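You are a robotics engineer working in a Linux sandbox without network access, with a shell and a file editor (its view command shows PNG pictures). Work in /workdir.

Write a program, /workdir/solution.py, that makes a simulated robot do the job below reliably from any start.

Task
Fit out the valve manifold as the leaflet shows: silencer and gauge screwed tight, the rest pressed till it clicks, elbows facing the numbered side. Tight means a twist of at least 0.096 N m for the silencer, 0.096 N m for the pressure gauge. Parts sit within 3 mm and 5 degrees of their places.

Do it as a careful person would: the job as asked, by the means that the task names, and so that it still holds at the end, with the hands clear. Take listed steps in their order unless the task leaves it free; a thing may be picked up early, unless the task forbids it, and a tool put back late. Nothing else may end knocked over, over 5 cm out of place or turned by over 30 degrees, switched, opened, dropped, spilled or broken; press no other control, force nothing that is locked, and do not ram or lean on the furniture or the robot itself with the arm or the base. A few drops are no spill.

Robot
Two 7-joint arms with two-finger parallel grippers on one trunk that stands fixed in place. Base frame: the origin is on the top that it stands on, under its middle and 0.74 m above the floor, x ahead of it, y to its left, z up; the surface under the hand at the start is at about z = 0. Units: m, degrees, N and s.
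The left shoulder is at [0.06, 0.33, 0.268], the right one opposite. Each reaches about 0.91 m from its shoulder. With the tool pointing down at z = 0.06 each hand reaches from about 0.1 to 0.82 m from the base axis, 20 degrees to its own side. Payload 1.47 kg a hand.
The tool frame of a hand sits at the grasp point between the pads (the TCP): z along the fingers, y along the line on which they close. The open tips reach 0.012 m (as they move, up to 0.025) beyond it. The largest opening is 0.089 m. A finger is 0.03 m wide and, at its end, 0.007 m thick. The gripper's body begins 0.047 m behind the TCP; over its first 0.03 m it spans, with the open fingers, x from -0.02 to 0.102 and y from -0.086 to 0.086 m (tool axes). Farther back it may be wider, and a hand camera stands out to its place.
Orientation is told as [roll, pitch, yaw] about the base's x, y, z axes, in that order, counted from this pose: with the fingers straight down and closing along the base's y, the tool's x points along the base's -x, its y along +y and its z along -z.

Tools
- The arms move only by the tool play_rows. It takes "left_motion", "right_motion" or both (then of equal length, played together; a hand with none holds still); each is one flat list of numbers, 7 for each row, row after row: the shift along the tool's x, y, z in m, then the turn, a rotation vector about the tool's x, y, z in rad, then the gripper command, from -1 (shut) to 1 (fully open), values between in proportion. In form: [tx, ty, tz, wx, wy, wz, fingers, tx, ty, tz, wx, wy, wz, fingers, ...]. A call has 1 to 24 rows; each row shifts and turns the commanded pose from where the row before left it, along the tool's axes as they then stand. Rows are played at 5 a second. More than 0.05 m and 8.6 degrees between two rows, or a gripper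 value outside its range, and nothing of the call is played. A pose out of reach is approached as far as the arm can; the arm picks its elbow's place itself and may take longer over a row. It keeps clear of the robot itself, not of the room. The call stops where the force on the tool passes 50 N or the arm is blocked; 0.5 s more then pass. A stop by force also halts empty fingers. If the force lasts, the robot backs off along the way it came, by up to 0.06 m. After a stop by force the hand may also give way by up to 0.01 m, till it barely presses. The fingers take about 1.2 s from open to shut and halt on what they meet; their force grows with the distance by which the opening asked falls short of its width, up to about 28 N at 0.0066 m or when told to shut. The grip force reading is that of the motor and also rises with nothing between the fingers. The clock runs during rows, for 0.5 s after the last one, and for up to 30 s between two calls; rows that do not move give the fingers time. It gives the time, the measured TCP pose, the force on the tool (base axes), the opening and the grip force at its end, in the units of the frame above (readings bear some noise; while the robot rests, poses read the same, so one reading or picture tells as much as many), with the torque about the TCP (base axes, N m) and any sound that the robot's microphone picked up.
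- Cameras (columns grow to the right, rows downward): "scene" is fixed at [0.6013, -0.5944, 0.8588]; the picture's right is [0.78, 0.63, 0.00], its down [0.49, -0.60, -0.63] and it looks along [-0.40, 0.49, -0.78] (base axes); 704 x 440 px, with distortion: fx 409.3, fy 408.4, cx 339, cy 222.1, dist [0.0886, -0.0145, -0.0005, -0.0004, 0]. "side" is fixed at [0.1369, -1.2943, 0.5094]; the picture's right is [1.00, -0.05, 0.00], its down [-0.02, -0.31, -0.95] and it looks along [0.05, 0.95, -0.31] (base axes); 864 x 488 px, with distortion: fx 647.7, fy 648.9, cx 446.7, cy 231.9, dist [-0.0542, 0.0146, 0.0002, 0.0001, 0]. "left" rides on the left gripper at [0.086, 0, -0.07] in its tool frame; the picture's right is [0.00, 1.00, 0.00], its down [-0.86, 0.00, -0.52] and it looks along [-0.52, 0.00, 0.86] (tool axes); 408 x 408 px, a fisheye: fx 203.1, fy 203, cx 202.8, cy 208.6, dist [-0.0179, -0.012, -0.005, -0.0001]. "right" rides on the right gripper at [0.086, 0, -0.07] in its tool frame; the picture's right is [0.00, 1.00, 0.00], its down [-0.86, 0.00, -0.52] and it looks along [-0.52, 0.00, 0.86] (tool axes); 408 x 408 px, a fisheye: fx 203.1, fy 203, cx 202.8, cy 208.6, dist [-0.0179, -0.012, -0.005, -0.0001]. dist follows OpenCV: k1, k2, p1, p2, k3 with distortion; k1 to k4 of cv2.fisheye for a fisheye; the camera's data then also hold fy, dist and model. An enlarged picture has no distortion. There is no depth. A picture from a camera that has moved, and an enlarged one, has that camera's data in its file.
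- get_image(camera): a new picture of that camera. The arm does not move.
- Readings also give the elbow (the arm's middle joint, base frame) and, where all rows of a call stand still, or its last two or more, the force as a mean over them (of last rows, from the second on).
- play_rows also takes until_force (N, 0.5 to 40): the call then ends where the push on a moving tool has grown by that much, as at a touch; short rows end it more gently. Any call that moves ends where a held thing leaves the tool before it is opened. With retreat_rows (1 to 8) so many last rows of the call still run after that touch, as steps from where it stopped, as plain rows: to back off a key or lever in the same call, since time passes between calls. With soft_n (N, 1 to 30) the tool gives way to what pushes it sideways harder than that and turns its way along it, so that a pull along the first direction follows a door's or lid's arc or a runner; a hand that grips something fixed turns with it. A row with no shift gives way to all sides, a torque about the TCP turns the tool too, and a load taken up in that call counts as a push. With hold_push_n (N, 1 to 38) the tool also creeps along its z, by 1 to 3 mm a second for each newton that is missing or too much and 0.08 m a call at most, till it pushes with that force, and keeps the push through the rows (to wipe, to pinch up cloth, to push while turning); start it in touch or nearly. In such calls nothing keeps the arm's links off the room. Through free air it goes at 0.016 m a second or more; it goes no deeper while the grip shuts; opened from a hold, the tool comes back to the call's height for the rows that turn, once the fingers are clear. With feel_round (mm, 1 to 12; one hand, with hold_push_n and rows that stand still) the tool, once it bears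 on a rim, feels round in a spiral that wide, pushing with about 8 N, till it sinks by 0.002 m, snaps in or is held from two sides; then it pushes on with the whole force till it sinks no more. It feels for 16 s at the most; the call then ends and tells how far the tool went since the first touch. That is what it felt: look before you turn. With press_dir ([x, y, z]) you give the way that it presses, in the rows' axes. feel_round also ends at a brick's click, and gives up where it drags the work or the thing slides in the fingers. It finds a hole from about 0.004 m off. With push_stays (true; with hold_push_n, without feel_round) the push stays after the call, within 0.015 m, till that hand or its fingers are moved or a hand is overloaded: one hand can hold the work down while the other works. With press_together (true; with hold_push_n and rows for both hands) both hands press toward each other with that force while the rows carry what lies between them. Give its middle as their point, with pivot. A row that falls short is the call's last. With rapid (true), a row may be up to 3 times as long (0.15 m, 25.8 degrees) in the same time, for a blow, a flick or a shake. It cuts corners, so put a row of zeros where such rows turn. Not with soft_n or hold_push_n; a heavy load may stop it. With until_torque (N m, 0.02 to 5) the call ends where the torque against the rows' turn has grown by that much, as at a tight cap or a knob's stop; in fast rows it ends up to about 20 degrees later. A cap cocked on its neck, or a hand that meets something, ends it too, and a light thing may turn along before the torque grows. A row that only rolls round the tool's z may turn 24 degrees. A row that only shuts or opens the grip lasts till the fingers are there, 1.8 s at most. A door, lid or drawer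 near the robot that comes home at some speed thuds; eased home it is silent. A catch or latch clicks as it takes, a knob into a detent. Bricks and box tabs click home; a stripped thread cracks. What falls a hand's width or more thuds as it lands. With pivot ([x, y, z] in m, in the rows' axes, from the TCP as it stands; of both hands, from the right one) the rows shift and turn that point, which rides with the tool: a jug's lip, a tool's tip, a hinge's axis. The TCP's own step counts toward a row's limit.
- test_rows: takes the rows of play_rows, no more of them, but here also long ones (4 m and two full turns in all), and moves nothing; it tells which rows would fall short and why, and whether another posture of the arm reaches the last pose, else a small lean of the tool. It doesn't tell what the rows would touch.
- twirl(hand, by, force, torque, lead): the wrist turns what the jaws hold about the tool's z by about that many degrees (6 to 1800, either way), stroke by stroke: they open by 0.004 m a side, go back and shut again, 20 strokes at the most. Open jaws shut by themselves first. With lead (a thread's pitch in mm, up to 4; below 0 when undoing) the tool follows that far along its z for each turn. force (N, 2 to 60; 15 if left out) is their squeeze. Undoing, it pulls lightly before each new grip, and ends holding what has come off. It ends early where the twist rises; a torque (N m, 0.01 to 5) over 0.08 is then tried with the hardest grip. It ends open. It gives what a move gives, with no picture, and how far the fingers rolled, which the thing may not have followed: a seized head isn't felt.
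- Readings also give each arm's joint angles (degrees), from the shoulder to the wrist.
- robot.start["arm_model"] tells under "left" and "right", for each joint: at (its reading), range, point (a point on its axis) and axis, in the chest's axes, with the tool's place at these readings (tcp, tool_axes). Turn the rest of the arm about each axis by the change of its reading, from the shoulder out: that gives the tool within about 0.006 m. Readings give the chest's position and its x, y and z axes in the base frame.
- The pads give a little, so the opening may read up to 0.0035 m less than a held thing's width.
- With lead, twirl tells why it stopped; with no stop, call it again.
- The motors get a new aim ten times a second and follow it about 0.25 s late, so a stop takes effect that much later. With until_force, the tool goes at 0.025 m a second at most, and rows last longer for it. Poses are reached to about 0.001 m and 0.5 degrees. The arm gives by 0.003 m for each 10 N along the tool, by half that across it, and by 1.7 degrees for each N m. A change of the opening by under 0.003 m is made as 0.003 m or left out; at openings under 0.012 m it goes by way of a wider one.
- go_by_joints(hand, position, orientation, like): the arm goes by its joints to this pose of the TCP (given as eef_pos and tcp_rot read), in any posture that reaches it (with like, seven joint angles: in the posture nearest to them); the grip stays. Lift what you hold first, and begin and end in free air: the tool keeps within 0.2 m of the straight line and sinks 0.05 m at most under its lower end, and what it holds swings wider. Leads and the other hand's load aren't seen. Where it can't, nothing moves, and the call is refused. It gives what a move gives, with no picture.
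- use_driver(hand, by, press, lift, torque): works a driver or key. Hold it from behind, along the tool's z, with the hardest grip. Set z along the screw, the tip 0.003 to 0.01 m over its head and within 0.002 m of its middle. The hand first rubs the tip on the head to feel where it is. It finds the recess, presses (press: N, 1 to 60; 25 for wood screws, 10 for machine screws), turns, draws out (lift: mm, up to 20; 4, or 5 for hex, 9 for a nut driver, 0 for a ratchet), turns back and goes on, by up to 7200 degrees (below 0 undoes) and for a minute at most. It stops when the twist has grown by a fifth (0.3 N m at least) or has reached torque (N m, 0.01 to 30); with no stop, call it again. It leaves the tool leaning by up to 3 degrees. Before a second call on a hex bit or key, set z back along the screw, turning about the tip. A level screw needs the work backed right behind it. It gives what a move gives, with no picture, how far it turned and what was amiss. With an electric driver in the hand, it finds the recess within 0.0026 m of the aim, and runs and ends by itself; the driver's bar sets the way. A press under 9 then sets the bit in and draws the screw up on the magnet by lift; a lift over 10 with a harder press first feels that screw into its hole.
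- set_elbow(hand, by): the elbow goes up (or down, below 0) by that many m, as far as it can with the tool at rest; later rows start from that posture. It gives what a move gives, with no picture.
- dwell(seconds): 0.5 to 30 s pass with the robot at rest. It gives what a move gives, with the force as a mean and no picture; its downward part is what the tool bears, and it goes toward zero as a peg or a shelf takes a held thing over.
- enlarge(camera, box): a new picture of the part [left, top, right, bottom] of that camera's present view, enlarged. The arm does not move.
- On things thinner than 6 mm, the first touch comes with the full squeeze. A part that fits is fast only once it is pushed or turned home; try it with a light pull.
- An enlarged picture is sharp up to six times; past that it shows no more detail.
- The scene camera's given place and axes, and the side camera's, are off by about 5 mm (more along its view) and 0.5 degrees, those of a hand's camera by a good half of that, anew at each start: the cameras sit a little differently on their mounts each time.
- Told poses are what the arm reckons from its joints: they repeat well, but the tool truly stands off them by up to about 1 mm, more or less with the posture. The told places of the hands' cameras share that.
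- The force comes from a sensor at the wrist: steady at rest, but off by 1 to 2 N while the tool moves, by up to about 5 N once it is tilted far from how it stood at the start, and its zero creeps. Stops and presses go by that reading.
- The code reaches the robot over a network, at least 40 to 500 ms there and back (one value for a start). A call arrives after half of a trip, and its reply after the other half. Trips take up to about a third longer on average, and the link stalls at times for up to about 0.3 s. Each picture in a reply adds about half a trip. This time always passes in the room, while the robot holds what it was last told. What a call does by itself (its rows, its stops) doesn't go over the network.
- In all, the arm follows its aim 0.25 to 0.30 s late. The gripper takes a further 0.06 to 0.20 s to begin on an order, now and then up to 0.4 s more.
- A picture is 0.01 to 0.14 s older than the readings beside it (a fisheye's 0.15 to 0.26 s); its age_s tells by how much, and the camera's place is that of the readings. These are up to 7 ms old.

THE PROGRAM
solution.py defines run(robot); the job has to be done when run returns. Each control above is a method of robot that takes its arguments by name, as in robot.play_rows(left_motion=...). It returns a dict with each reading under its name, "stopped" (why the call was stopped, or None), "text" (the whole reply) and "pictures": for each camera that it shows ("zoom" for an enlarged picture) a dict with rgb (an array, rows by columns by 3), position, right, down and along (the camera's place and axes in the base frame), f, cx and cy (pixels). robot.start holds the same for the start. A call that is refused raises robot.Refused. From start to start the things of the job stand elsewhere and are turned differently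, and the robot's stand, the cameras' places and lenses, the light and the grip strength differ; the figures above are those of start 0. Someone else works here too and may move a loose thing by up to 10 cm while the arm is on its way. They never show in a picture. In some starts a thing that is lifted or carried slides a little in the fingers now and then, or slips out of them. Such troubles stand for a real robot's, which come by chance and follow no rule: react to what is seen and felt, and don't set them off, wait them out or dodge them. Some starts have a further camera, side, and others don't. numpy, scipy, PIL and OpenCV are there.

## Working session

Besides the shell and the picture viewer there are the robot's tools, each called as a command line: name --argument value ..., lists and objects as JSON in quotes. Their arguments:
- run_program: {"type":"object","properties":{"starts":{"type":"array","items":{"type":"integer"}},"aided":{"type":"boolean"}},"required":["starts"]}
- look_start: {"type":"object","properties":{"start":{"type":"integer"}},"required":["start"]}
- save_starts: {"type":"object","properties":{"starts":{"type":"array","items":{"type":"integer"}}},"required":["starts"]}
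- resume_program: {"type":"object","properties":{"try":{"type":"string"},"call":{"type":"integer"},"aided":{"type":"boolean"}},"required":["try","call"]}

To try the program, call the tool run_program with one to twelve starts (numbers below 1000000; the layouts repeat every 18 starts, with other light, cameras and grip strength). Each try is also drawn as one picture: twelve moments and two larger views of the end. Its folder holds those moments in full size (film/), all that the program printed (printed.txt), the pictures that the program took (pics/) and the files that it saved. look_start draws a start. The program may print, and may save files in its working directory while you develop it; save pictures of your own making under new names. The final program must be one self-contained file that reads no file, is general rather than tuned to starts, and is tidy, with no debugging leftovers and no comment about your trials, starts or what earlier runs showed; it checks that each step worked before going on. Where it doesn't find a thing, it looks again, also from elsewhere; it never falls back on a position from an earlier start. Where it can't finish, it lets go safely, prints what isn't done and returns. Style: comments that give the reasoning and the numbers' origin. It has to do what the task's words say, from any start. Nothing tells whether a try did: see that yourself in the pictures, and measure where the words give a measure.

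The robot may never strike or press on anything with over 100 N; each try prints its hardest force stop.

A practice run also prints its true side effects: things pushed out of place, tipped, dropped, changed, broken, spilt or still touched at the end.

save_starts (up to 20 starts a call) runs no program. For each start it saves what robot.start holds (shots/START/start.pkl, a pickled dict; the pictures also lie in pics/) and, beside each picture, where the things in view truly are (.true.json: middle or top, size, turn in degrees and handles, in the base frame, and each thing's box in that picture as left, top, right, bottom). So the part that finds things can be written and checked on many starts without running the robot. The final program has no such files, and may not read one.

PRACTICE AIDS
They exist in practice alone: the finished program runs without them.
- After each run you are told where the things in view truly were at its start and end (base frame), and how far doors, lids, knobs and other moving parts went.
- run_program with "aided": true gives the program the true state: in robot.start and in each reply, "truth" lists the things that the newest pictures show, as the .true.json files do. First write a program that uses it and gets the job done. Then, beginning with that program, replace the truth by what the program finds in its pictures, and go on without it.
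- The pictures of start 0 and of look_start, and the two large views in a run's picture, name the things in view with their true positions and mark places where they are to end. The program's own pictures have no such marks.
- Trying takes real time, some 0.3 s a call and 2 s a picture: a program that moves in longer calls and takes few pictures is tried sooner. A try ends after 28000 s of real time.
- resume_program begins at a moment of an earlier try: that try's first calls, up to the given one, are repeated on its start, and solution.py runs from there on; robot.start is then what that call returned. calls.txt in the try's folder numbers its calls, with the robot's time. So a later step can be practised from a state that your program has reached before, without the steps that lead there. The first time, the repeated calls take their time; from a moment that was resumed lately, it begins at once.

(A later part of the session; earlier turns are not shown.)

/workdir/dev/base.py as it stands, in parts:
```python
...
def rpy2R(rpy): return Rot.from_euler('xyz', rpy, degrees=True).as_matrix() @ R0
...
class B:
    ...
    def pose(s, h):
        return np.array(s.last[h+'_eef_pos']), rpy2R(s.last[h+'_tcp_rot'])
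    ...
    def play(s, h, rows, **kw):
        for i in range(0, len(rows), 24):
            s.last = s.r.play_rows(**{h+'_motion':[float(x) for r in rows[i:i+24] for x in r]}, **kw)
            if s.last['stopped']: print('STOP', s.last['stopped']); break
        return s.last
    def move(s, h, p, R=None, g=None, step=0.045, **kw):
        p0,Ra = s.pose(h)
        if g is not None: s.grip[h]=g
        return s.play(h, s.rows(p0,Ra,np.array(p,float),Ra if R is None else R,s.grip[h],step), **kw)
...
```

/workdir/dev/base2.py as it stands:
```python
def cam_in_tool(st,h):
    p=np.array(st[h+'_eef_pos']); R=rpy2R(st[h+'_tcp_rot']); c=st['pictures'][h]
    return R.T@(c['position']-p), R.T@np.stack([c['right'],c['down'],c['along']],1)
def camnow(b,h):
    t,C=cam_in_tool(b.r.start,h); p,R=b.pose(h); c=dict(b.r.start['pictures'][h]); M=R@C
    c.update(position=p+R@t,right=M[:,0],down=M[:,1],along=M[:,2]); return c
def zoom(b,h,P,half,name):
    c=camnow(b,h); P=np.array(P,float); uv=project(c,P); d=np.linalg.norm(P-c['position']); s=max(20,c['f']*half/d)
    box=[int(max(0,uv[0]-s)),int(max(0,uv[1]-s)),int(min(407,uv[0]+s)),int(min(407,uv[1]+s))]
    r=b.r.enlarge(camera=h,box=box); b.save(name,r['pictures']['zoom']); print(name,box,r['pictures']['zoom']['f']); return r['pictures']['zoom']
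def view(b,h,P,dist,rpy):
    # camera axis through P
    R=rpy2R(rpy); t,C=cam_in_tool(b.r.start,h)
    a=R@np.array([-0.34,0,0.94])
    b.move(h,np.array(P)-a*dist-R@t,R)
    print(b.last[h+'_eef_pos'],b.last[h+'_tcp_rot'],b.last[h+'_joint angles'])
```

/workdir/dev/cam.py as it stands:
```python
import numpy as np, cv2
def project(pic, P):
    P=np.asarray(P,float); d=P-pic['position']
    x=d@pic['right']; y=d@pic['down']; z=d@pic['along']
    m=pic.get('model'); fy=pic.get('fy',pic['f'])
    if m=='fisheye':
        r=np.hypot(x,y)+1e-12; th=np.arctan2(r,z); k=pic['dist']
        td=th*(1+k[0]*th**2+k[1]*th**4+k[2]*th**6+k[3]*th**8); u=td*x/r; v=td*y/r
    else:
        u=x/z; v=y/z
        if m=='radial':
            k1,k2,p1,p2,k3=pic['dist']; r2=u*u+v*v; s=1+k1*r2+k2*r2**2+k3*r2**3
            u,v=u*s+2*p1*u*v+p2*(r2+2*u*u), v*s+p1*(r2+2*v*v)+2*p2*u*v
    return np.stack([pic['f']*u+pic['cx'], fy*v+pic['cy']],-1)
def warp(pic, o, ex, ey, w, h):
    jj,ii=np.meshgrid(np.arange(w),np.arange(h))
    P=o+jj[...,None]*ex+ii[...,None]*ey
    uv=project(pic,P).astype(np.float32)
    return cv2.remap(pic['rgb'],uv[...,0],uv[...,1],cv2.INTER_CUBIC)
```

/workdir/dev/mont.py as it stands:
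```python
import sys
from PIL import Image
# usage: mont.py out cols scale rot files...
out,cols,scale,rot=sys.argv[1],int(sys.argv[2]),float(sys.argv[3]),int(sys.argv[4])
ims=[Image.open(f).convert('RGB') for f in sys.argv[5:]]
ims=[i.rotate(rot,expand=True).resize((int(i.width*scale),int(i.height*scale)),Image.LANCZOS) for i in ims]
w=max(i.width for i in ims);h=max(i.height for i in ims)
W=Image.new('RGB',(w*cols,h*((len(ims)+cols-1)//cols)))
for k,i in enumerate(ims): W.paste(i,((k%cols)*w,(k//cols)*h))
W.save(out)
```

View /tmp/a.png

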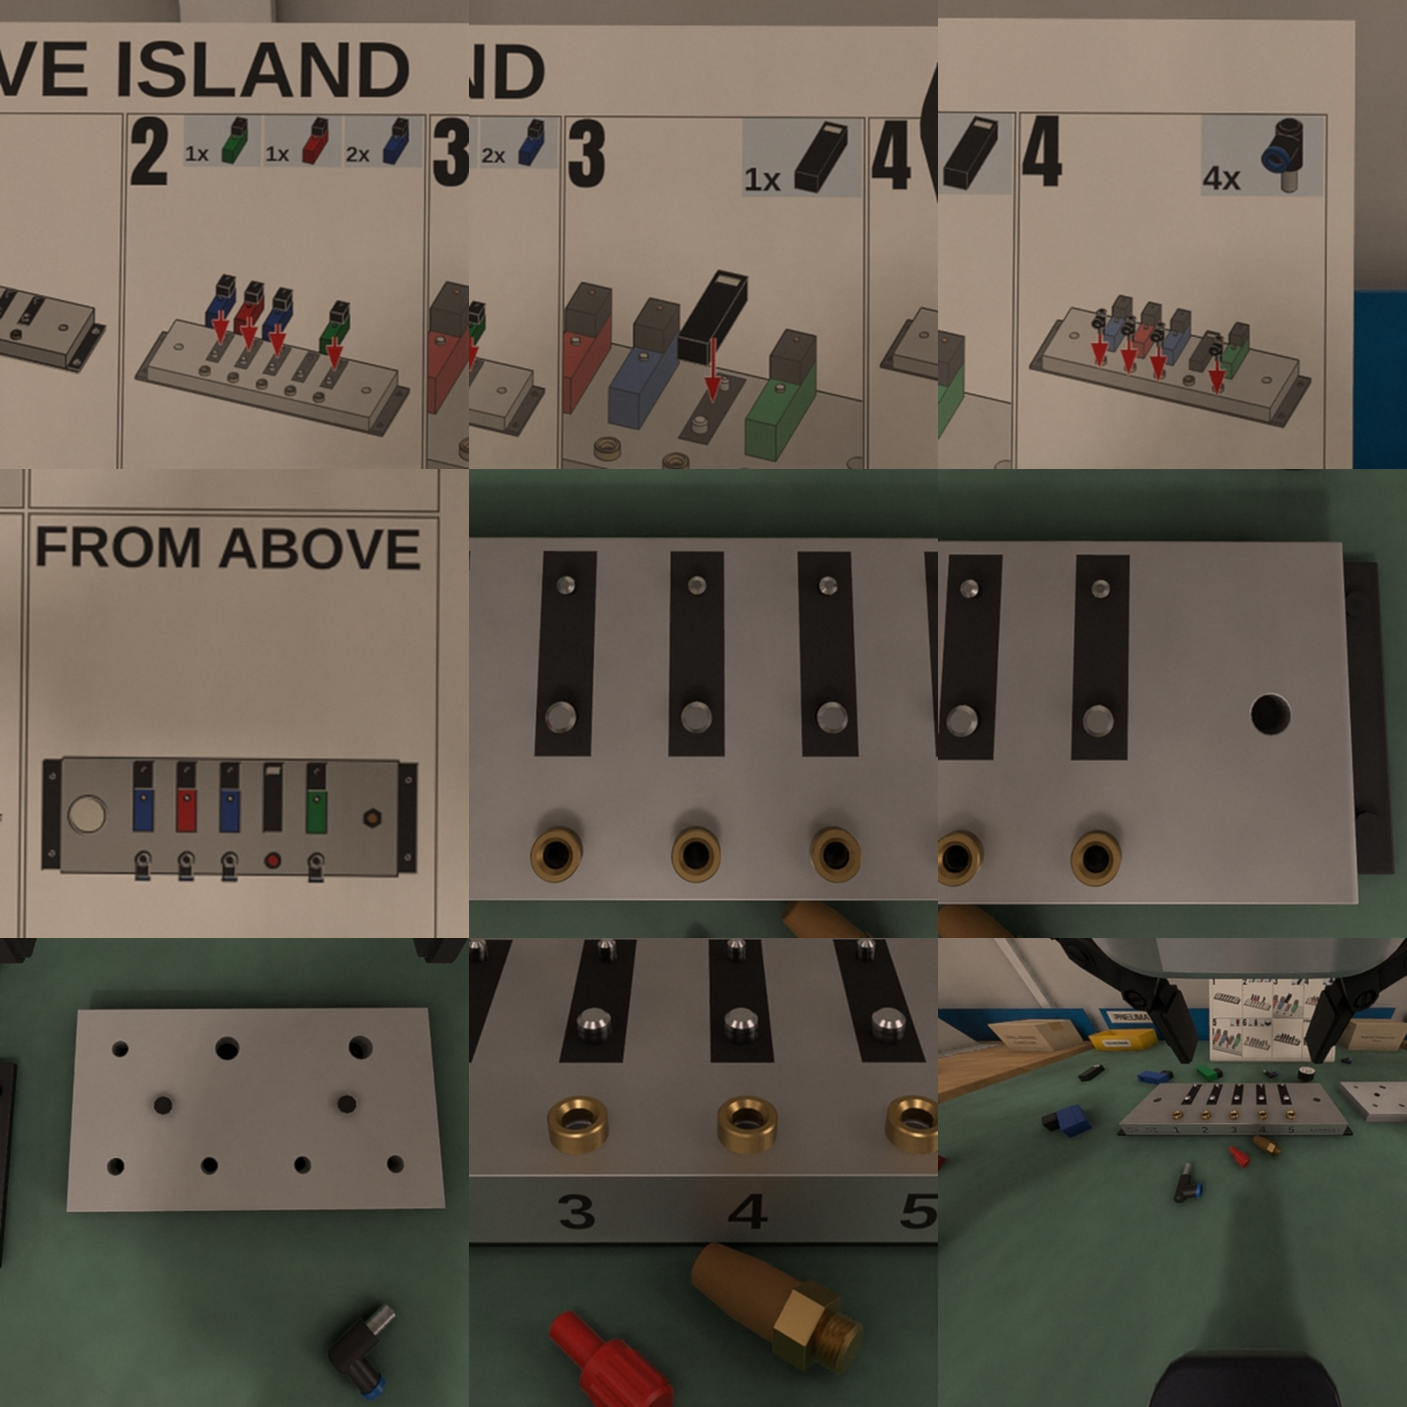

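View /tmp/b.png

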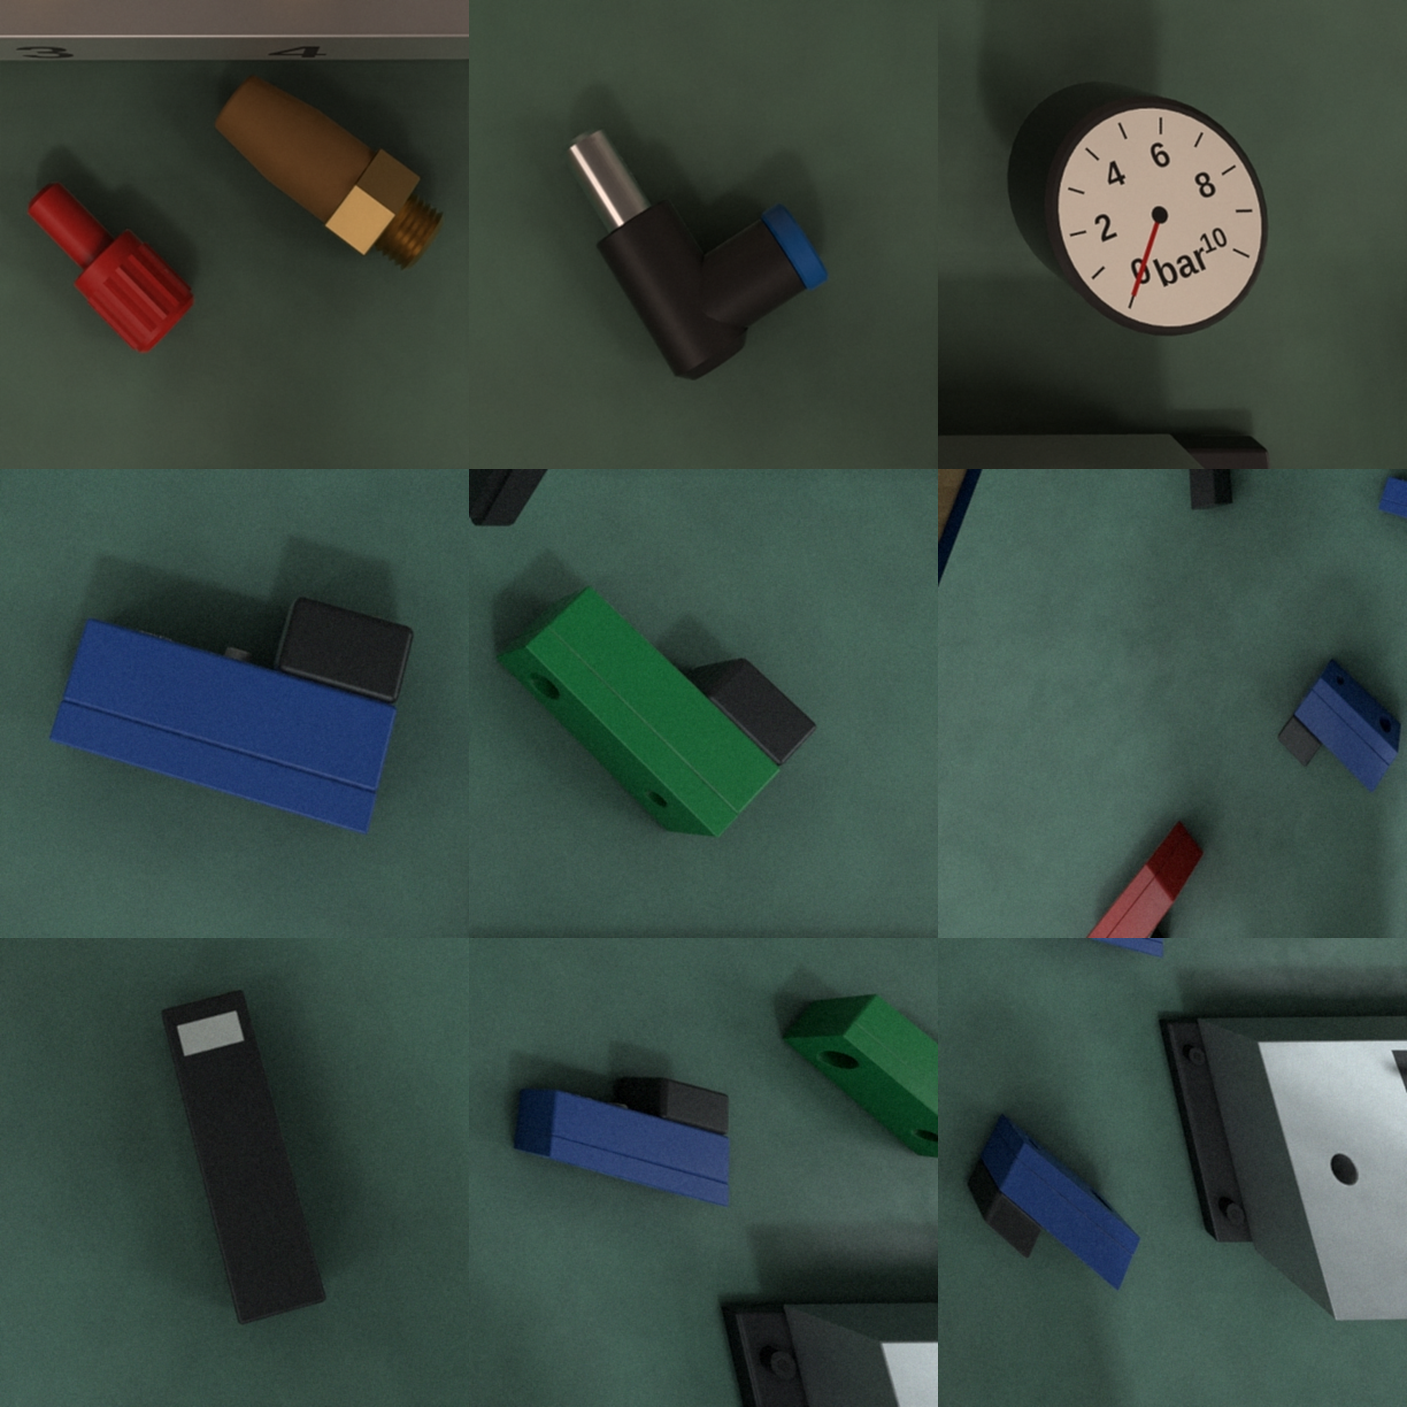

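```bash
cd /workdir; cat > dev/e3.py <<'EOF'
def run(robot):
    b=B(robot)
    b.move('right',[0.30,-0.15,0.30],rpy2R([0,0,0]))
    b.move('left',[0.30,0.30,0.30],rpy2R([0,0,0]))
    # left looks sideways at the right hand
    Rl=rpy2R([0,-59,-90])
    b.move('left',[0.30,0.16,0.36],Rl)
    print(b.last['text'])
    for g,n in ((1,'a'),(-0.35,'b'),(-1,'c')):
        for yaw in (0,90):
            b.move('right',[0.30,-0.15,0.30],rpy2R([0,0,-yaw]),g=g)
            b.play('right',[[0,0,0,0,0,0,g]]*6)
            print(b.last['right_eef_pos'],b.last['right_tcp_rot'],b.last['right_grip_width'],b.last['right_joint angles'])
            p=zoom(b,'left',[0.3,-0.15,0.39],0.16,'g%s%d'%(n,yaw))
            p=zoom(b,'left',[0.3,-0.15,0.32],0.06,'f%s%d'%(n,yaw))
    for g in (-1,-0.8,-0.6,-0.4,-0.2,0,0.2,0.4,0.6,0.8,0.9,1.0,0.5,0,-0.5):
        b.play('right',[[0,0,0,0,0,0,g]]); print(g,b.last['right_grip_width'],b.last['t'])
EOF
cat dev/base.py dev/cam.py dev/base2.py dev/e3.py > solution.py
cat > dev/ortho.py <<'EOF'
import sys; sys.path.insert(0,'/workdir/dev')
from cam import *; import pickle
def L(f): return pickle.load(open(f,'rb'))
def grid(pic,c,ex,ey,half,res,step=0.005,hy=None):
    c=np.array(c,float);ex=np.array(ex,float);ey=np.array(ey,float); hy=hy or half
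    w=int(2*half/res);h=int(2*hy/res); im=warp(pic,c-ex*half-ey*hy,ex*res,ey*res,w,h)
    im=np.clip(255*(im/255.)**0.7,0,255).astype(np.uint8); ov=im.copy()
    for k in range(-200,200):
        x=int(round((half+k*step)/res)); y=int(round((hy+k*step)/res)); col=(255,255,0) if k%2==0 else (0,255,255)
        if 0<=x<w: cv2.line(ov,(x,0),(x,h),col,1)
        if 0<=y<h: cv2.line(ov,(0,y),(w,y),col,1)
    im=cv2.addWeighted(im,0.8,ov,0.2,0)
    for k in range(-200,200,2):
        x=int(round((half+k*step)/res)); y=int(round((hy+k*step)/res))
        if 0<=x<w: cv2.putText(im,str(int(round(k*step*1000))),(x-8,10),0,0.35,(255,255,0))
        if 0<=y<h: cv2.putText(im,str(int(round(k*step*1000))),(0,y+4),0,0.35,(255,255,0))
    return im
EOF
python3 -c "
import sys; sys.path.insert(0,'dev')
from ortho import *
a=L('runs/004_start1/m0.pkl');b=L('runs/004_start1/m3.pkl');c=L('runs/004_start1/m2.pkl')
for z in np.arange(0.03,0.05,0.001):
    o=np.array([0.285,-0.03,z]); A=[cv2.cvtColor(warp(p,o,np.array([0.0002,0,0]),np.array([0,0.0002,0]),60,300),cv2.COLOR_RGB2GRAY).astype(float) for p in (a,b)]
    print(round(z,3),np.corrcoef(A[0].ravel(),A[1].ravel())[0,1])
"
```

```text
0.03 0.719771873636014
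0.031 0.8045872443792442
0.032 0.8961985363401362
0.033 0.9222778452506416
0.034 0.9191062716080104
0.035 0.9079183145145014
0.036 0.89123899326168
0.037 0.8483074359952434
0.038 0.774145147585876
0.039 0.6895522642096104
0.04 0.571154588971756
0.041 0.46053087185866354
0.042 0.3787799112987423
0.043 0.3100429512583564
0.044 0.25270567248799924
0.045 0.272577537858874
0.046 0.36666969312844755
0.047 0.47633297090508225
0.048 0.5464504909450804
0.049 0.6023559770504407
0.05 0.6378824763547098
```

run_program --starts '[1]' --aided true

```text
start 1: the program ran to its end; ended at 69 s after 42 calls; force stops 0; side effects: none; picture: runs/005_start1/film.png
truly, at the start (base frame, m): solenoid valve middle [0.264, 0.325, 0.01], turned -72.0 degrees; solenoid valve middle [0.161, 0.446, 0.01], turned 17.0 degrees; solenoid valve middle [0.433, 0.263, 0.01], turned 130.0 degrees; blanking plate middle [0.457, 0.458, 0.009], turned -76.0 degrees; solenoid valve middle [0.458, 0.126, 0.01], turned 98.0 degrees; elbow fitting middle [0.171, 0.076, 0.007], turned 97.0 degrees; elbow fitting middle [0.547, -0.317, 0.007], turned 22.0 degrees; elbow fitting middle [0.203, -0.366, 0.007], turned 40.0 degrees; elbow fitting middle [0.457, -0.045, 0.007], turned 122.0 degrees; port stopper middle [0.203, 0.02, 0.007], turned 46.0 degrees; pressure gauge middle [0.41, -0.131, 0.02], turned -70.0 degrees; silencer middle [0.219, -0.021, 0.008], turned 143.0 degrees; leaflet middle [0.65, -0.063, 0.133], turned -91.0 degrees
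truly, at the end (base frame, m): solenoid valve middle [0.264, 0.325, 0.01], turned -72.0 degrees; solenoid valve middle [0.161, 0.446, 0.01], turned 17.0 degrees; solenoid valve middle [0.433, 0.263, 0.01], turned 130.0 degrees; blanking plate middle [0.457, 0.458, 0.009], turned -76.0 degrees; solenoid valve middle [0.458, 0.126, 0.01], turned 98.0 degrees; elbow fitting middle [0.171, 0.076, 0.007], turned 97.0 degrees; elbow fitting middle [0.547, -0.317, 0.007], turned 22.0 degrees; elbow fitting middle [0.203, -0.366, 0.007], turned 40.0 degrees; elbow fitting middle [0.457, -0.045, 0.007], turned 122.0 degrees; port stopper middle [0.203, 0.02, 0.007], turned 46.0 degrees; pressure gauge middle [0.41, -0.131, 0.02], turned -70.0 degrees; silencer middle [0.219, -0.021, 0.008], turned 143.0 degrees; leaflet middle [0.65, -0.063, 0.133], turned -91.0 degrees
t: 7.7
left_eef_pos: [0.3004, 0.183, 0.3506]
left_tcp_rot: [-11.1, -49.0, -66.5]
left_contact_force: [0.6, -0.3, 0.1]
left_torque: [0.04, 0.05, -0.06]
left_grip_width: 0.0887
left_grasp_force: 0.1
left_joint angles: [99.3, -115.6, -39.9, 152.0, -49.5, 85.2, -175.4]
left_elbow: [0.1389, 0.6019, 0.178]
left hand out of reach, approached as far as the arm can: row 12 (row 12: joint 2, 7 at its end (1 is at the shoulder); short by 0.004 m and 4.0 degrees)
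right_eef_pos: [0.3004, -0.1495, 0.3004]
right_tcp_rot: [0.0, 0.0, 0.0]
right_contact_force: [0.2, -0.1, 0.1]
right_torque: [0.02, 0.03, 0.0]
right_grip_width: 0.0887
right_grasp_force: 0.0
right_joint angles: [25.3, -35.8, 8.7, 136.4, 5.2, 79.1, -148.6]
right_elbow: [-0.0602, -0.3779, 0.5361]
left joints allow a turn about the tool's z of: [0.0, -360.0]
chest position: [0.0, 0.0001, 0.268]
chest axes: [[1.0, -0.0002, 0.0], [0.0002, 1.0, 0.0], [0.0, 0.0, 1.0]]
[0.2991, -0.1501, 0.2992] [0.0, 0.0, 0.0] 0.0887 [25.4, -36.1, 8.7, 136.8, 5.2, 79.1, -148.6]
ga0 [87, 190, 234, 336] 417.6
fa0 [137, 203, 192, 259] 1393.2
[0.3002, -0.1506, 0.301] [-0.2, 0.0, -89.9] 0.0887 [2.9, -39.8, 24.7, 135.8, 15.7, 81.8, -70.1]
ga90 [87, 190, 234, 336] 417.6
fa90 [137, 203, 192, 259] 1393.2
[0.3005, -0.1497, 0.2994] [0.1, 0.0, -0.2] 0.0286 [26.1, -35.8, 8.1, 136.6, 4.9, 78.9, -148.1]
gb0 [87, 190, 234, 336] 417.6
fb0 [137, 203, 192, 259] 1393.2
[0.3005, -0.15, 0.3009] [0.1, -0.4, -89.6] 0.0289 [3.5, -39.6, 24.5, 135.7, 15.2, 81.6, -69.8]
gb90 [87, 190, 234, 336] 417.6
fb90 [137, 203, 192, 259] 1393.2
[0.3005, -0.1493, 0.2995] [0.1, -0.2, -0.1] 0.0 [25.6, -36.0, 8.5, 136.7, 5.1, 78.8, -148.4]
gc0 [87, 190, 234, 336] 417.6
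fc0 [137, 203, 192, 259] 1393.2
[0.2997, -0.1506, 0.2992] [-0.1, 0.0, -90.1] 0.0 [3.2, -40.0, 24.6, 136.2, 15.7, 81.6, -69.8]
gc90 [87, 190, 234, 336] 417.6
fc90 [137, 203, 192, 259] 1393.2
-1 0.0 47.8
-0.8 0.0099 49.1
-0.6 0.018 50.5
-0.4 0.0269 52.1
-0.2 0.036 53.7
0 0.0449 55.2
0.2 0.0527 56.6
0.4 0.0619 58.3
0.6 0.0707 59.9
0.8 0.0799 61.4
0.9 0.0847 62.8
1.0 0.0887 64.1
0.5 0.0666 65.7
0 0.0449 67.4
-0.5 0.0221 68.9
```

```bash
cd /workdir; python3 -c "
import sys; sys.path.insert(0,'dev')
from ortho import *
r='runs/005_start1/'
A=[grid(L(r+n+'.pkl'),[0.3,-0.15,0.39],[1,0,0],[0,0,-1],0.12,0.0005,0.01,0.13) for n in ('ga0','ga90','gb90')]
B=[grid(L(r+n+'.pkl'),[0.3,-0.15,0.31],[1,0,0],[0,0,-1],0.06,0.00025,0.005,0.05) for n in ('fc0','fc90','fb90')]
cv2.imwrite('/tmp/a.png',np.vstack([np.hstack(A),np.hstack(B)])[...,::-1])
print(L(r+'ga0.pkl')['position'])
"
```

```text
[0.2696 0.2869 0.3307]
```

View /tmp/a.png

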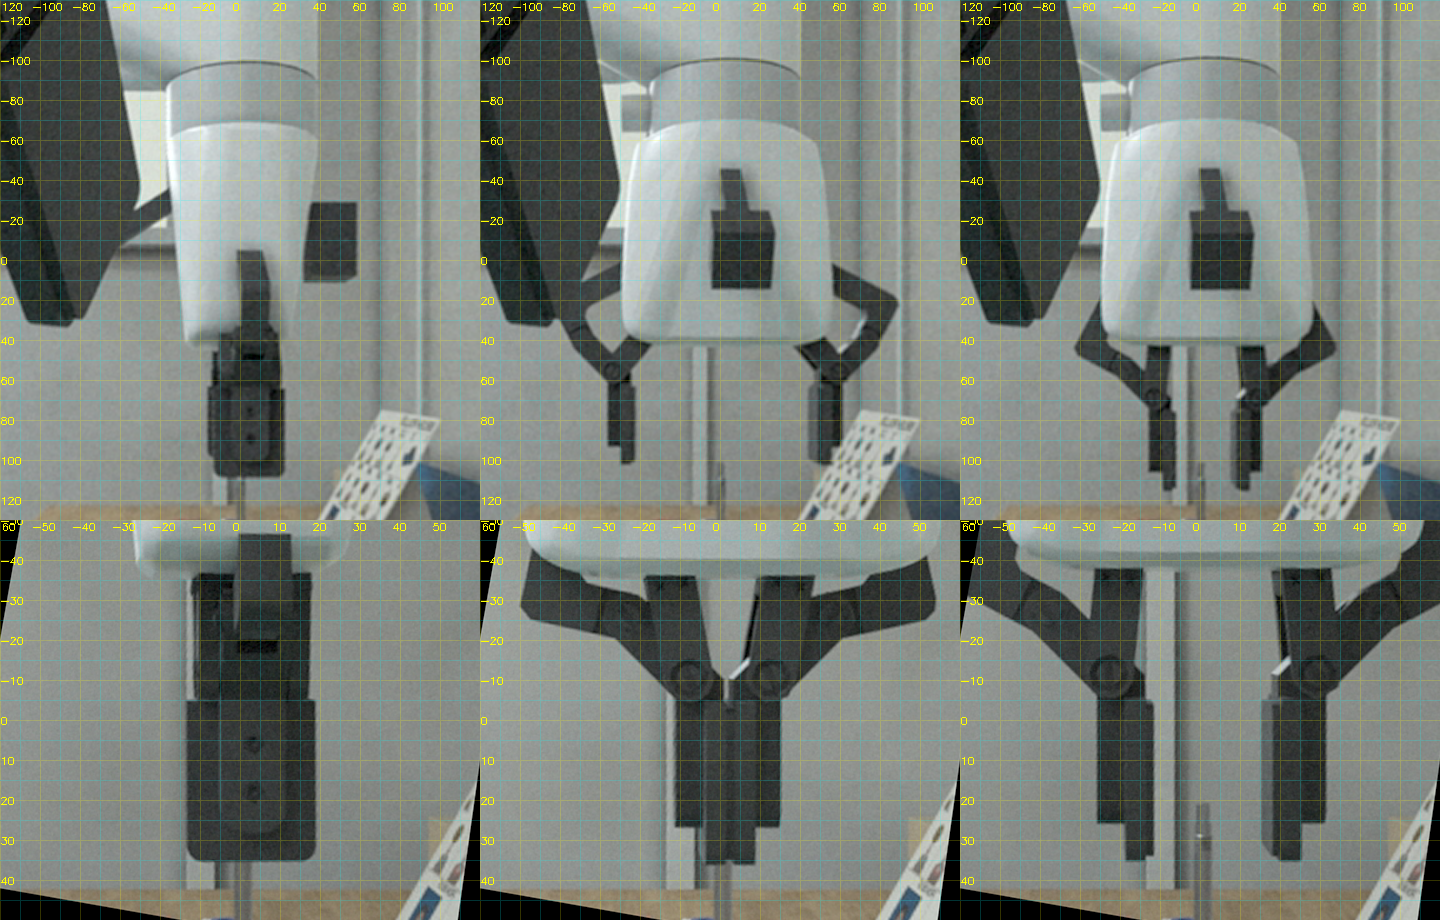

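```bash
cd /workdir; python3 -c "
import sys; sys.path.insert(0,'dev')
from ortho import *
r='runs/004_start1/'
A=grid(L(r+'m2.pkl'),[0.31,-0.07,0.034],[0,-1,0],[-1,0,0],0.08,0.0002,0.005,0.075)
B=grid(L(r+'h0.pkl'),[0.31,-0.29,0.02],[0,-1,0],[-1,0,0],0.1,0.00032,0.005,0.12)
C=grid(L(r+'m1.pkl'),[0.31,0.03,0.034],[0,-1,0],[-1,0,0],0.2,0.0004,0.01,0.07)
C=np.pad(C,((0,0),(0,A.shape[1]+B.shape[1]-C.shape[1]),(0,0)))
cv2.imwrite('/tmp/a.png',np.vstack([np.hstack([A[:749],B[:749]]),C])[...,::-1])
def pl(n,c,a,half,res):
    a=np.radians(a); ex=np.array([np.cos(a),np.sin(a),0]); ey=np.array([np.sin(a),-np.cos(a),0])
    return grid(L(r+n+'.pkl'),c,ex,ey,half,res)[:479,:479]
P=[pl('sil',[0.219,-0.021,0.008],143+90,0.03,0.000125),pl('sil',[0.203,0.02,0.007],46,0.03,0.000125),pl('elb',[0.457,-0.045,0.007],122,0.03,0.000125),
 pl('v0',[0.433,0.263,0.02],75,0.048,0.0002),pl('p0',[0.457,0.458,0.018],14,0.048,0.0002),pl('gau',[0.41,-0.131,0.039],0,0.03,0.000125)]
cv2.imwrite('/tmp/b.png',np.vstack([np.hstack(P[:3]),np.hstack(P[3:])])[...,::-1])
"
```

```text
(no output)
```

View /tmp/a.png

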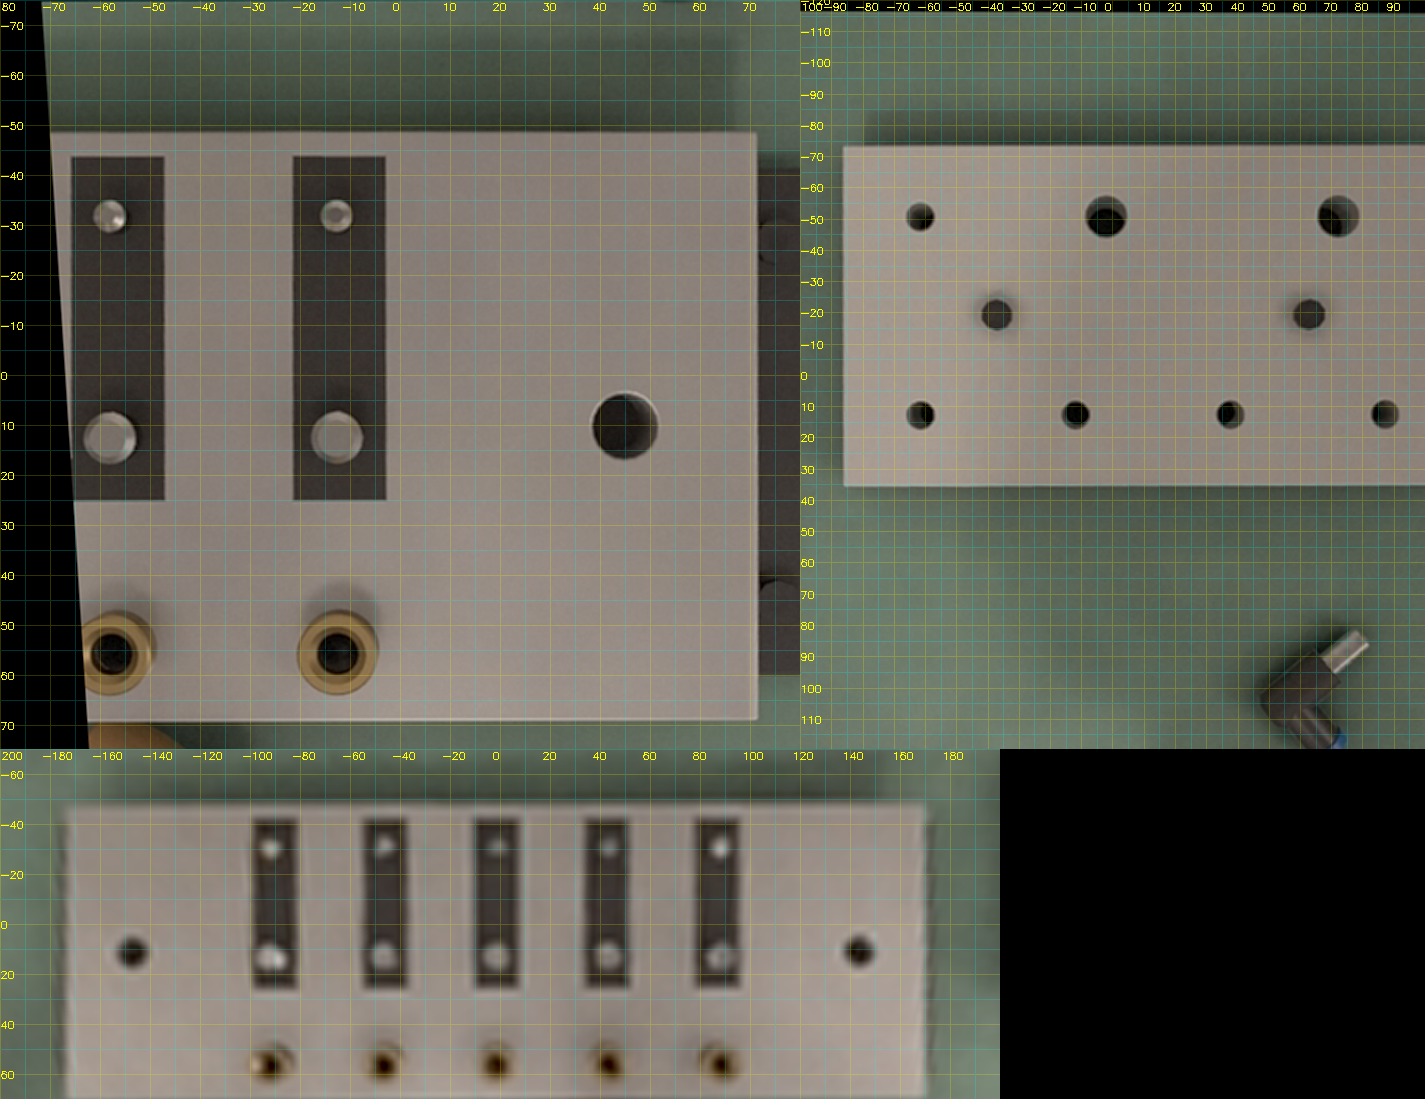

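View /tmp/b.png

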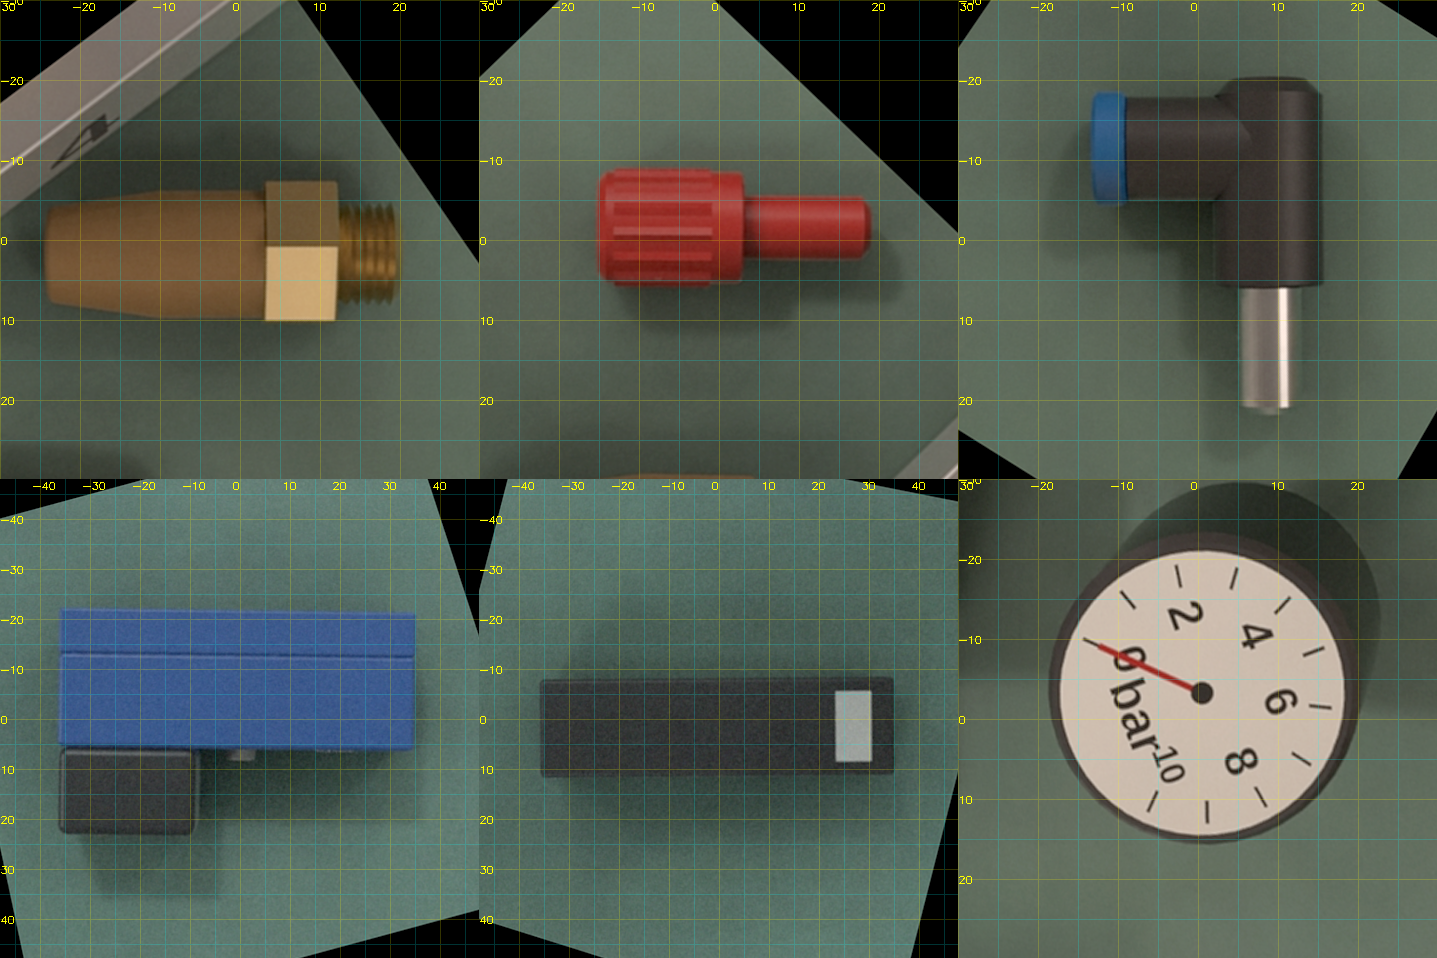

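```bash
cd /workdir; cat > dev/e4.py <<'EOF'
def run(robot):
    b=B(robot)
    def test(h,p,R):
        p0,Ra=b.pose(h); up=np.array(p)+[0,0,0.1]
        rv=Rot.from_matrix(Ra.T@R).as_rotvec()
        rows=list(Ra.T@(up-p0))+list(rv)+[0]+list(R.T@(np.array(p)-up))+[0,0,0,0]
        t=time.time(); r=robot.test_rows(**{h+'_motion':[float(x) for x in rows]}); return r
    b.move('left',[0.3,0.4,0.25],rpy2R([0,0,-90]))
    print(b.last['left_joint angles'])
    first=True
    for rad in (0.22,0.18,0.15,0.13,0.11):
        for yaw in (-60,-150,-240):
            az=np.radians(30)
            r=test('left',[0.06+rad*np.cos(az),0.33+rad*np.sin(az),0.025],rpy2R([0,0,yaw]))
            if first: print({k:v for k,v in r.items() if k not in('truth',)}); first=False
            print(rad,yaw,r['text'])
    for rad,yaw,z in ((0.15,-150,0.15),(0.13,-150,0.15),(0.11,-150,0.15)):
        try:
            r=robot.go_by_joints(hand='left',position=[0.06+rad*np.cos(az),0.33+rad*np.sin(az),z],orientation=[0,0,yaw]); b.last=r
            print(r['t'],r['left_eef_pos'],r['left_tcp_rot'],r['left_joint angles'],r['left_elbow'],r['stopped'])
            p0,Ra=b.pose('left')
            print(robot.test_rows(left_motion=[0,0,z-0.025,0,0,0,0])['text'])
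            robot.get_image(camera='side')
        except robot.Refused as e: print('refused',e)
EOF
cat dev/base.py dev/cam.py dev/base2.py dev/e4.py > solution.py
```

```text
(no output)
```

run_program --starts '[9]' --aided true

```text
start 9: the program ran to its end; ended at 14 s after 23 calls; force stops 0; side effects: none; picture: runs/006_start9/film.png
truly, at the start (base frame, m): solenoid valve middle [0.366, 0.327, 0.01], turned 122.0 degrees; solenoid valve middle [0.466, 0.22, 0.01], turned 2.0 degrees; solenoid valve middle [0.459, 0.398, 0.01], turned -105.0 degrees; blanking plate middle [0.32, 0.458, 0.009], turned -111.0 degrees; solenoid valve middle [0.421, 0.058, 0.01], turned 79.0 degrees; elbow fitting middle [0.43, -0.031, 0.007], turned 129.0 degrees; elbow fitting middle [0.188, -0.085, 0.007], turned -2.0 degrees; elbow fitting middle [0.456, -0.126, 0.007], turned 79.0 degrees; elbow fitting middle [0.314, -0.181, 0.007], turned -100.0 degrees; port stopper middle [0.293, -0.451, 0.007], turned 33.0 degrees; pressure gauge middle [0.428, -0.399, 0.02], turned -88.0 degrees; silencer middle [0.386, -0.172, 0.008], turned -133.0 degrees; leaflet middle [0.646, -0.065, 0.133], turned -99.0 degrees
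truly, at the end (base frame, m): solenoid valve middle [0.366, 0.327, 0.01], turned 122.0 degrees; solenoid valve middle [0.466, 0.22, 0.01], turned 2.0 degrees; solenoid valve middle [0.459, 0.398, 0.01], turned -105.0 degrees; blanking plate middle [0.32, 0.458, 0.009], turned -111.0 degrees; solenoid valve middle [0.421, 0.058, 0.01], turned 79.0 degrees; elbow fitting middle [0.43, -0.031, 0.007], turned 129.0 degrees; elbow fitting middle [0.188, -0.085, 0.007], turned -2.0 degrees; elbow fitting middle [0.456, -0.126, 0.007], turned 79.0 degrees; elbow fitting middle [0.314, -0.181, 0.007], turned -100.0 degrees; port stopper middle [0.293, -0.451, 0.007], turned 33.0 degrees; pressure gauge middle [0.428, -0.399, 0.02], turned -88.0 degrees; silencer middle [0.386, -0.172, 0.008], turned -133.0 degrees; leaflet middle [0.646, -0.065, 0.133], turned -99.0 degrees
 1: joint 2, 7 at its end (1 is at the shoulder); short by 0.18 m and 17.0 degrees; no clear posture reaches the last pose from here; it does with the tool turned by [-8.0, 13.0, 0.0] degrees about the base axes)
0.15 -150 left hand would fall short: row 1, 2 (row 1: joint 2, 7 at its end (1 is at the shoulder); short by 0.184 m and 71.0 degrees; another posture of the arm reaches the last pose)
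0.15 -240 left hand would fall short: row 1, 2 (row 1: joint 2, 7 at its end (1 is at the shoulder); short by 0.184 m and 162.0 degrees; no clear posture reaches the last pose from here; it does with the tool turned by [-14.0, 4.0, 0.0] degrees about the base axes)
0.13 -60 left hand would fall short: row 1, 2 (row 1: joint 2, 7 at its end (1 is at the shoulder); short by 0.184 m and 16.0 degrees; no clear posture reaches the last pose from here)
0.13 -150 left hand would fall short: row 1, 2 (row 1: joint 2, 7 at its end (1 is at the shoulder); short by 0.194 m and 71.0 degrees; another posture of the arm reaches the last pose)
0.13 -240 left hand would fall short: row 1, 2 (row 1: joint 2, 7 at its end (1 is at the shoulder); short by 0.195 m and 162.0 degrees; no clear posture reaches the last pose from here)
0.11 -60 left hand would fall short: row 1, 2 (row 1: joint 2, 7 at its end (1 is at the shoulder); short by 0.198 m and 17.0 degrees; no clear posture reaches the last pose from here)
0.11 -150 left hand would fall short: row 1, 2 (row 1: joint 2, 7 at its end (1 is at the shoulder); short by 0.206 m and 71.0 degrees; no clear posture reaches the last pose from here; it does with the tool turned by [-8.0, 13.0, 0.0] degrees about the base axes)
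0.11 -240 left hand would fall short: row 1, 2 (row 1: joint 2, 7 at its end (1 is at the shoulder); short by 0.207 m and 162.0 degrees; no clear posture reaches the last pose from here)
11.2 [0.1894, 0.4046, 0.1496] [-0.2, 0.0, -149.8] [22.3, -100.3, -42.1, 173.8, -43.3, 105.1, 48.1] [-0.2, 0.4748, 0.254] None
left hand would fall short: row 1 (row 1: joint 2, 4 at its end (1 is at the shoulder); short by 0.061 m and 0.0 degrees; another posture of the arm reaches the last pose)
13.6 [0.1723, 0.3947, 0.1502] [-0.1, -0.2, -150.1] [-21.3, -88.2, -8.3, 179.6, -8.4, 88.8, 8.6] [-0.2141, 0.231, 0.329] None
left hand would fall short: row 1 (row 1: joint 2, 4 at its end (1 is at the shoulder); short by 0.085 m and 0.0 degrees; another posture of the arm reaches the last pose)
refused it found no way there; nothing moved
```

```bash
cd /workdir; head -c 2300 runs/006_start9/printed.txt; cat runs/006_start9/calls.txt | tail -8; ls runs/006_start9/pics; cd runs/006_start9;  python3 ../../dev/mont.py /tmp/a.png 2 0.8 0 pics/0[1-9]*side.png
```

```text
[120.5, -115.8, -25.4, 136.1, -54.0, 151.5, -175.6]
{'stopped': None, 'text': 'left hand would fall short: row 1, 2 (row 1: joint 2, 7 at its end (1 is at the shoulder); short by 0.16 m and 17.0 degrees; another posture of the arm reaches the last pose)', 'left hand would fall short': 'row 1, 2 (row 1: joint 2, 7 at its end (1 is at the shoulder); short by 0.16 m and 17.0 degrees; another posture of the arm reaches the last pose)', 'pictures': {}}
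0.22 -60 left hand would fall short: row 1, 2 (row 1: joint 2, 7 at its end (1 is at the shoulder); short by 0.16 m and 17.0 degrees; another posture of the arm reaches the last pose)
0.22 -150 left hand would fall short: row 1, 2 (row 1: joint 2, 7 at its end (1 is at the shoulder); short by 0.161 m and 72.0 degrees; another posture of the arm reaches the last pose)
0.22 -240 left hand would fall short: row 1, 2 (row 1: joint 2, 7 at its end (1 is at the shoulder); short by 0.162 m and 162.0 degrees; another posture of the arm reaches the last pose)
0.18 -60 left hand would fall short: row 1, 2 (row 1: joint 2, 7 at its end (1 is at the shoulder); short by 0.168 m and 17.0 degrees; another posture of the arm reaches the last pose)
0.18 -150 left hand would fall short: row 1, 2 (row 1: joint 2, 7 at its end (1 is at the shoulder); short by 0.171 m and 72.0 degrees; another posture of the arm reaches the last pose)
0.18 -240 left hand would fall short: row 1, 2 (row 1: joint 2, 7 at its end (1 is at the shoulder); short by 0.172 m and 162.0 degrees; another posture of the arm reaches the last pose)
0.15 -60 left hand would fall short: row 1, 2 (row 1: joint 2, 7 at its end (1 is at the shoulder); short by 0.18 m and 17.0 degrees; no clear posture reaches the last pose from here; it does with the tool turned by [-8.0, 13.0, 0.0] degrees about the base axes)
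0.15 -150 left hand would fall short: row 1, 2 (row 1: joint 2, 7 at its end (1 is at the shoulder); short by 0.184 m and 71.0 degrees; another posture of the arm reaches the last pose)
0.15 -240 left hand would fall short: row 1, 2 (row 1: joint 2, 7 at its end (1 is at the shoulder); short by 0.184 m and 162.0 degrees; no clear posture reaches the last pose from here; it does with the tool turned by [-14.0, 4.0, 0.0] degrees about the base axes)
0.13 -60 left hand15 5.7 s test_rows
16 5.9 s test_rows
17 11.2 s go_by_joints
18 11.4 s test_rows
19 11.6 s get_image
20 13.6 s go_by_joints
21 13.8 s test_rows
22 14.0 s get_image
000_left.json
000_left.png
000_right.json
000_right.png
000_scene.json
000_scene.png
000_side.json
000_side.png
021_side.json
021_side.png
024_side.json
024_side.png
```

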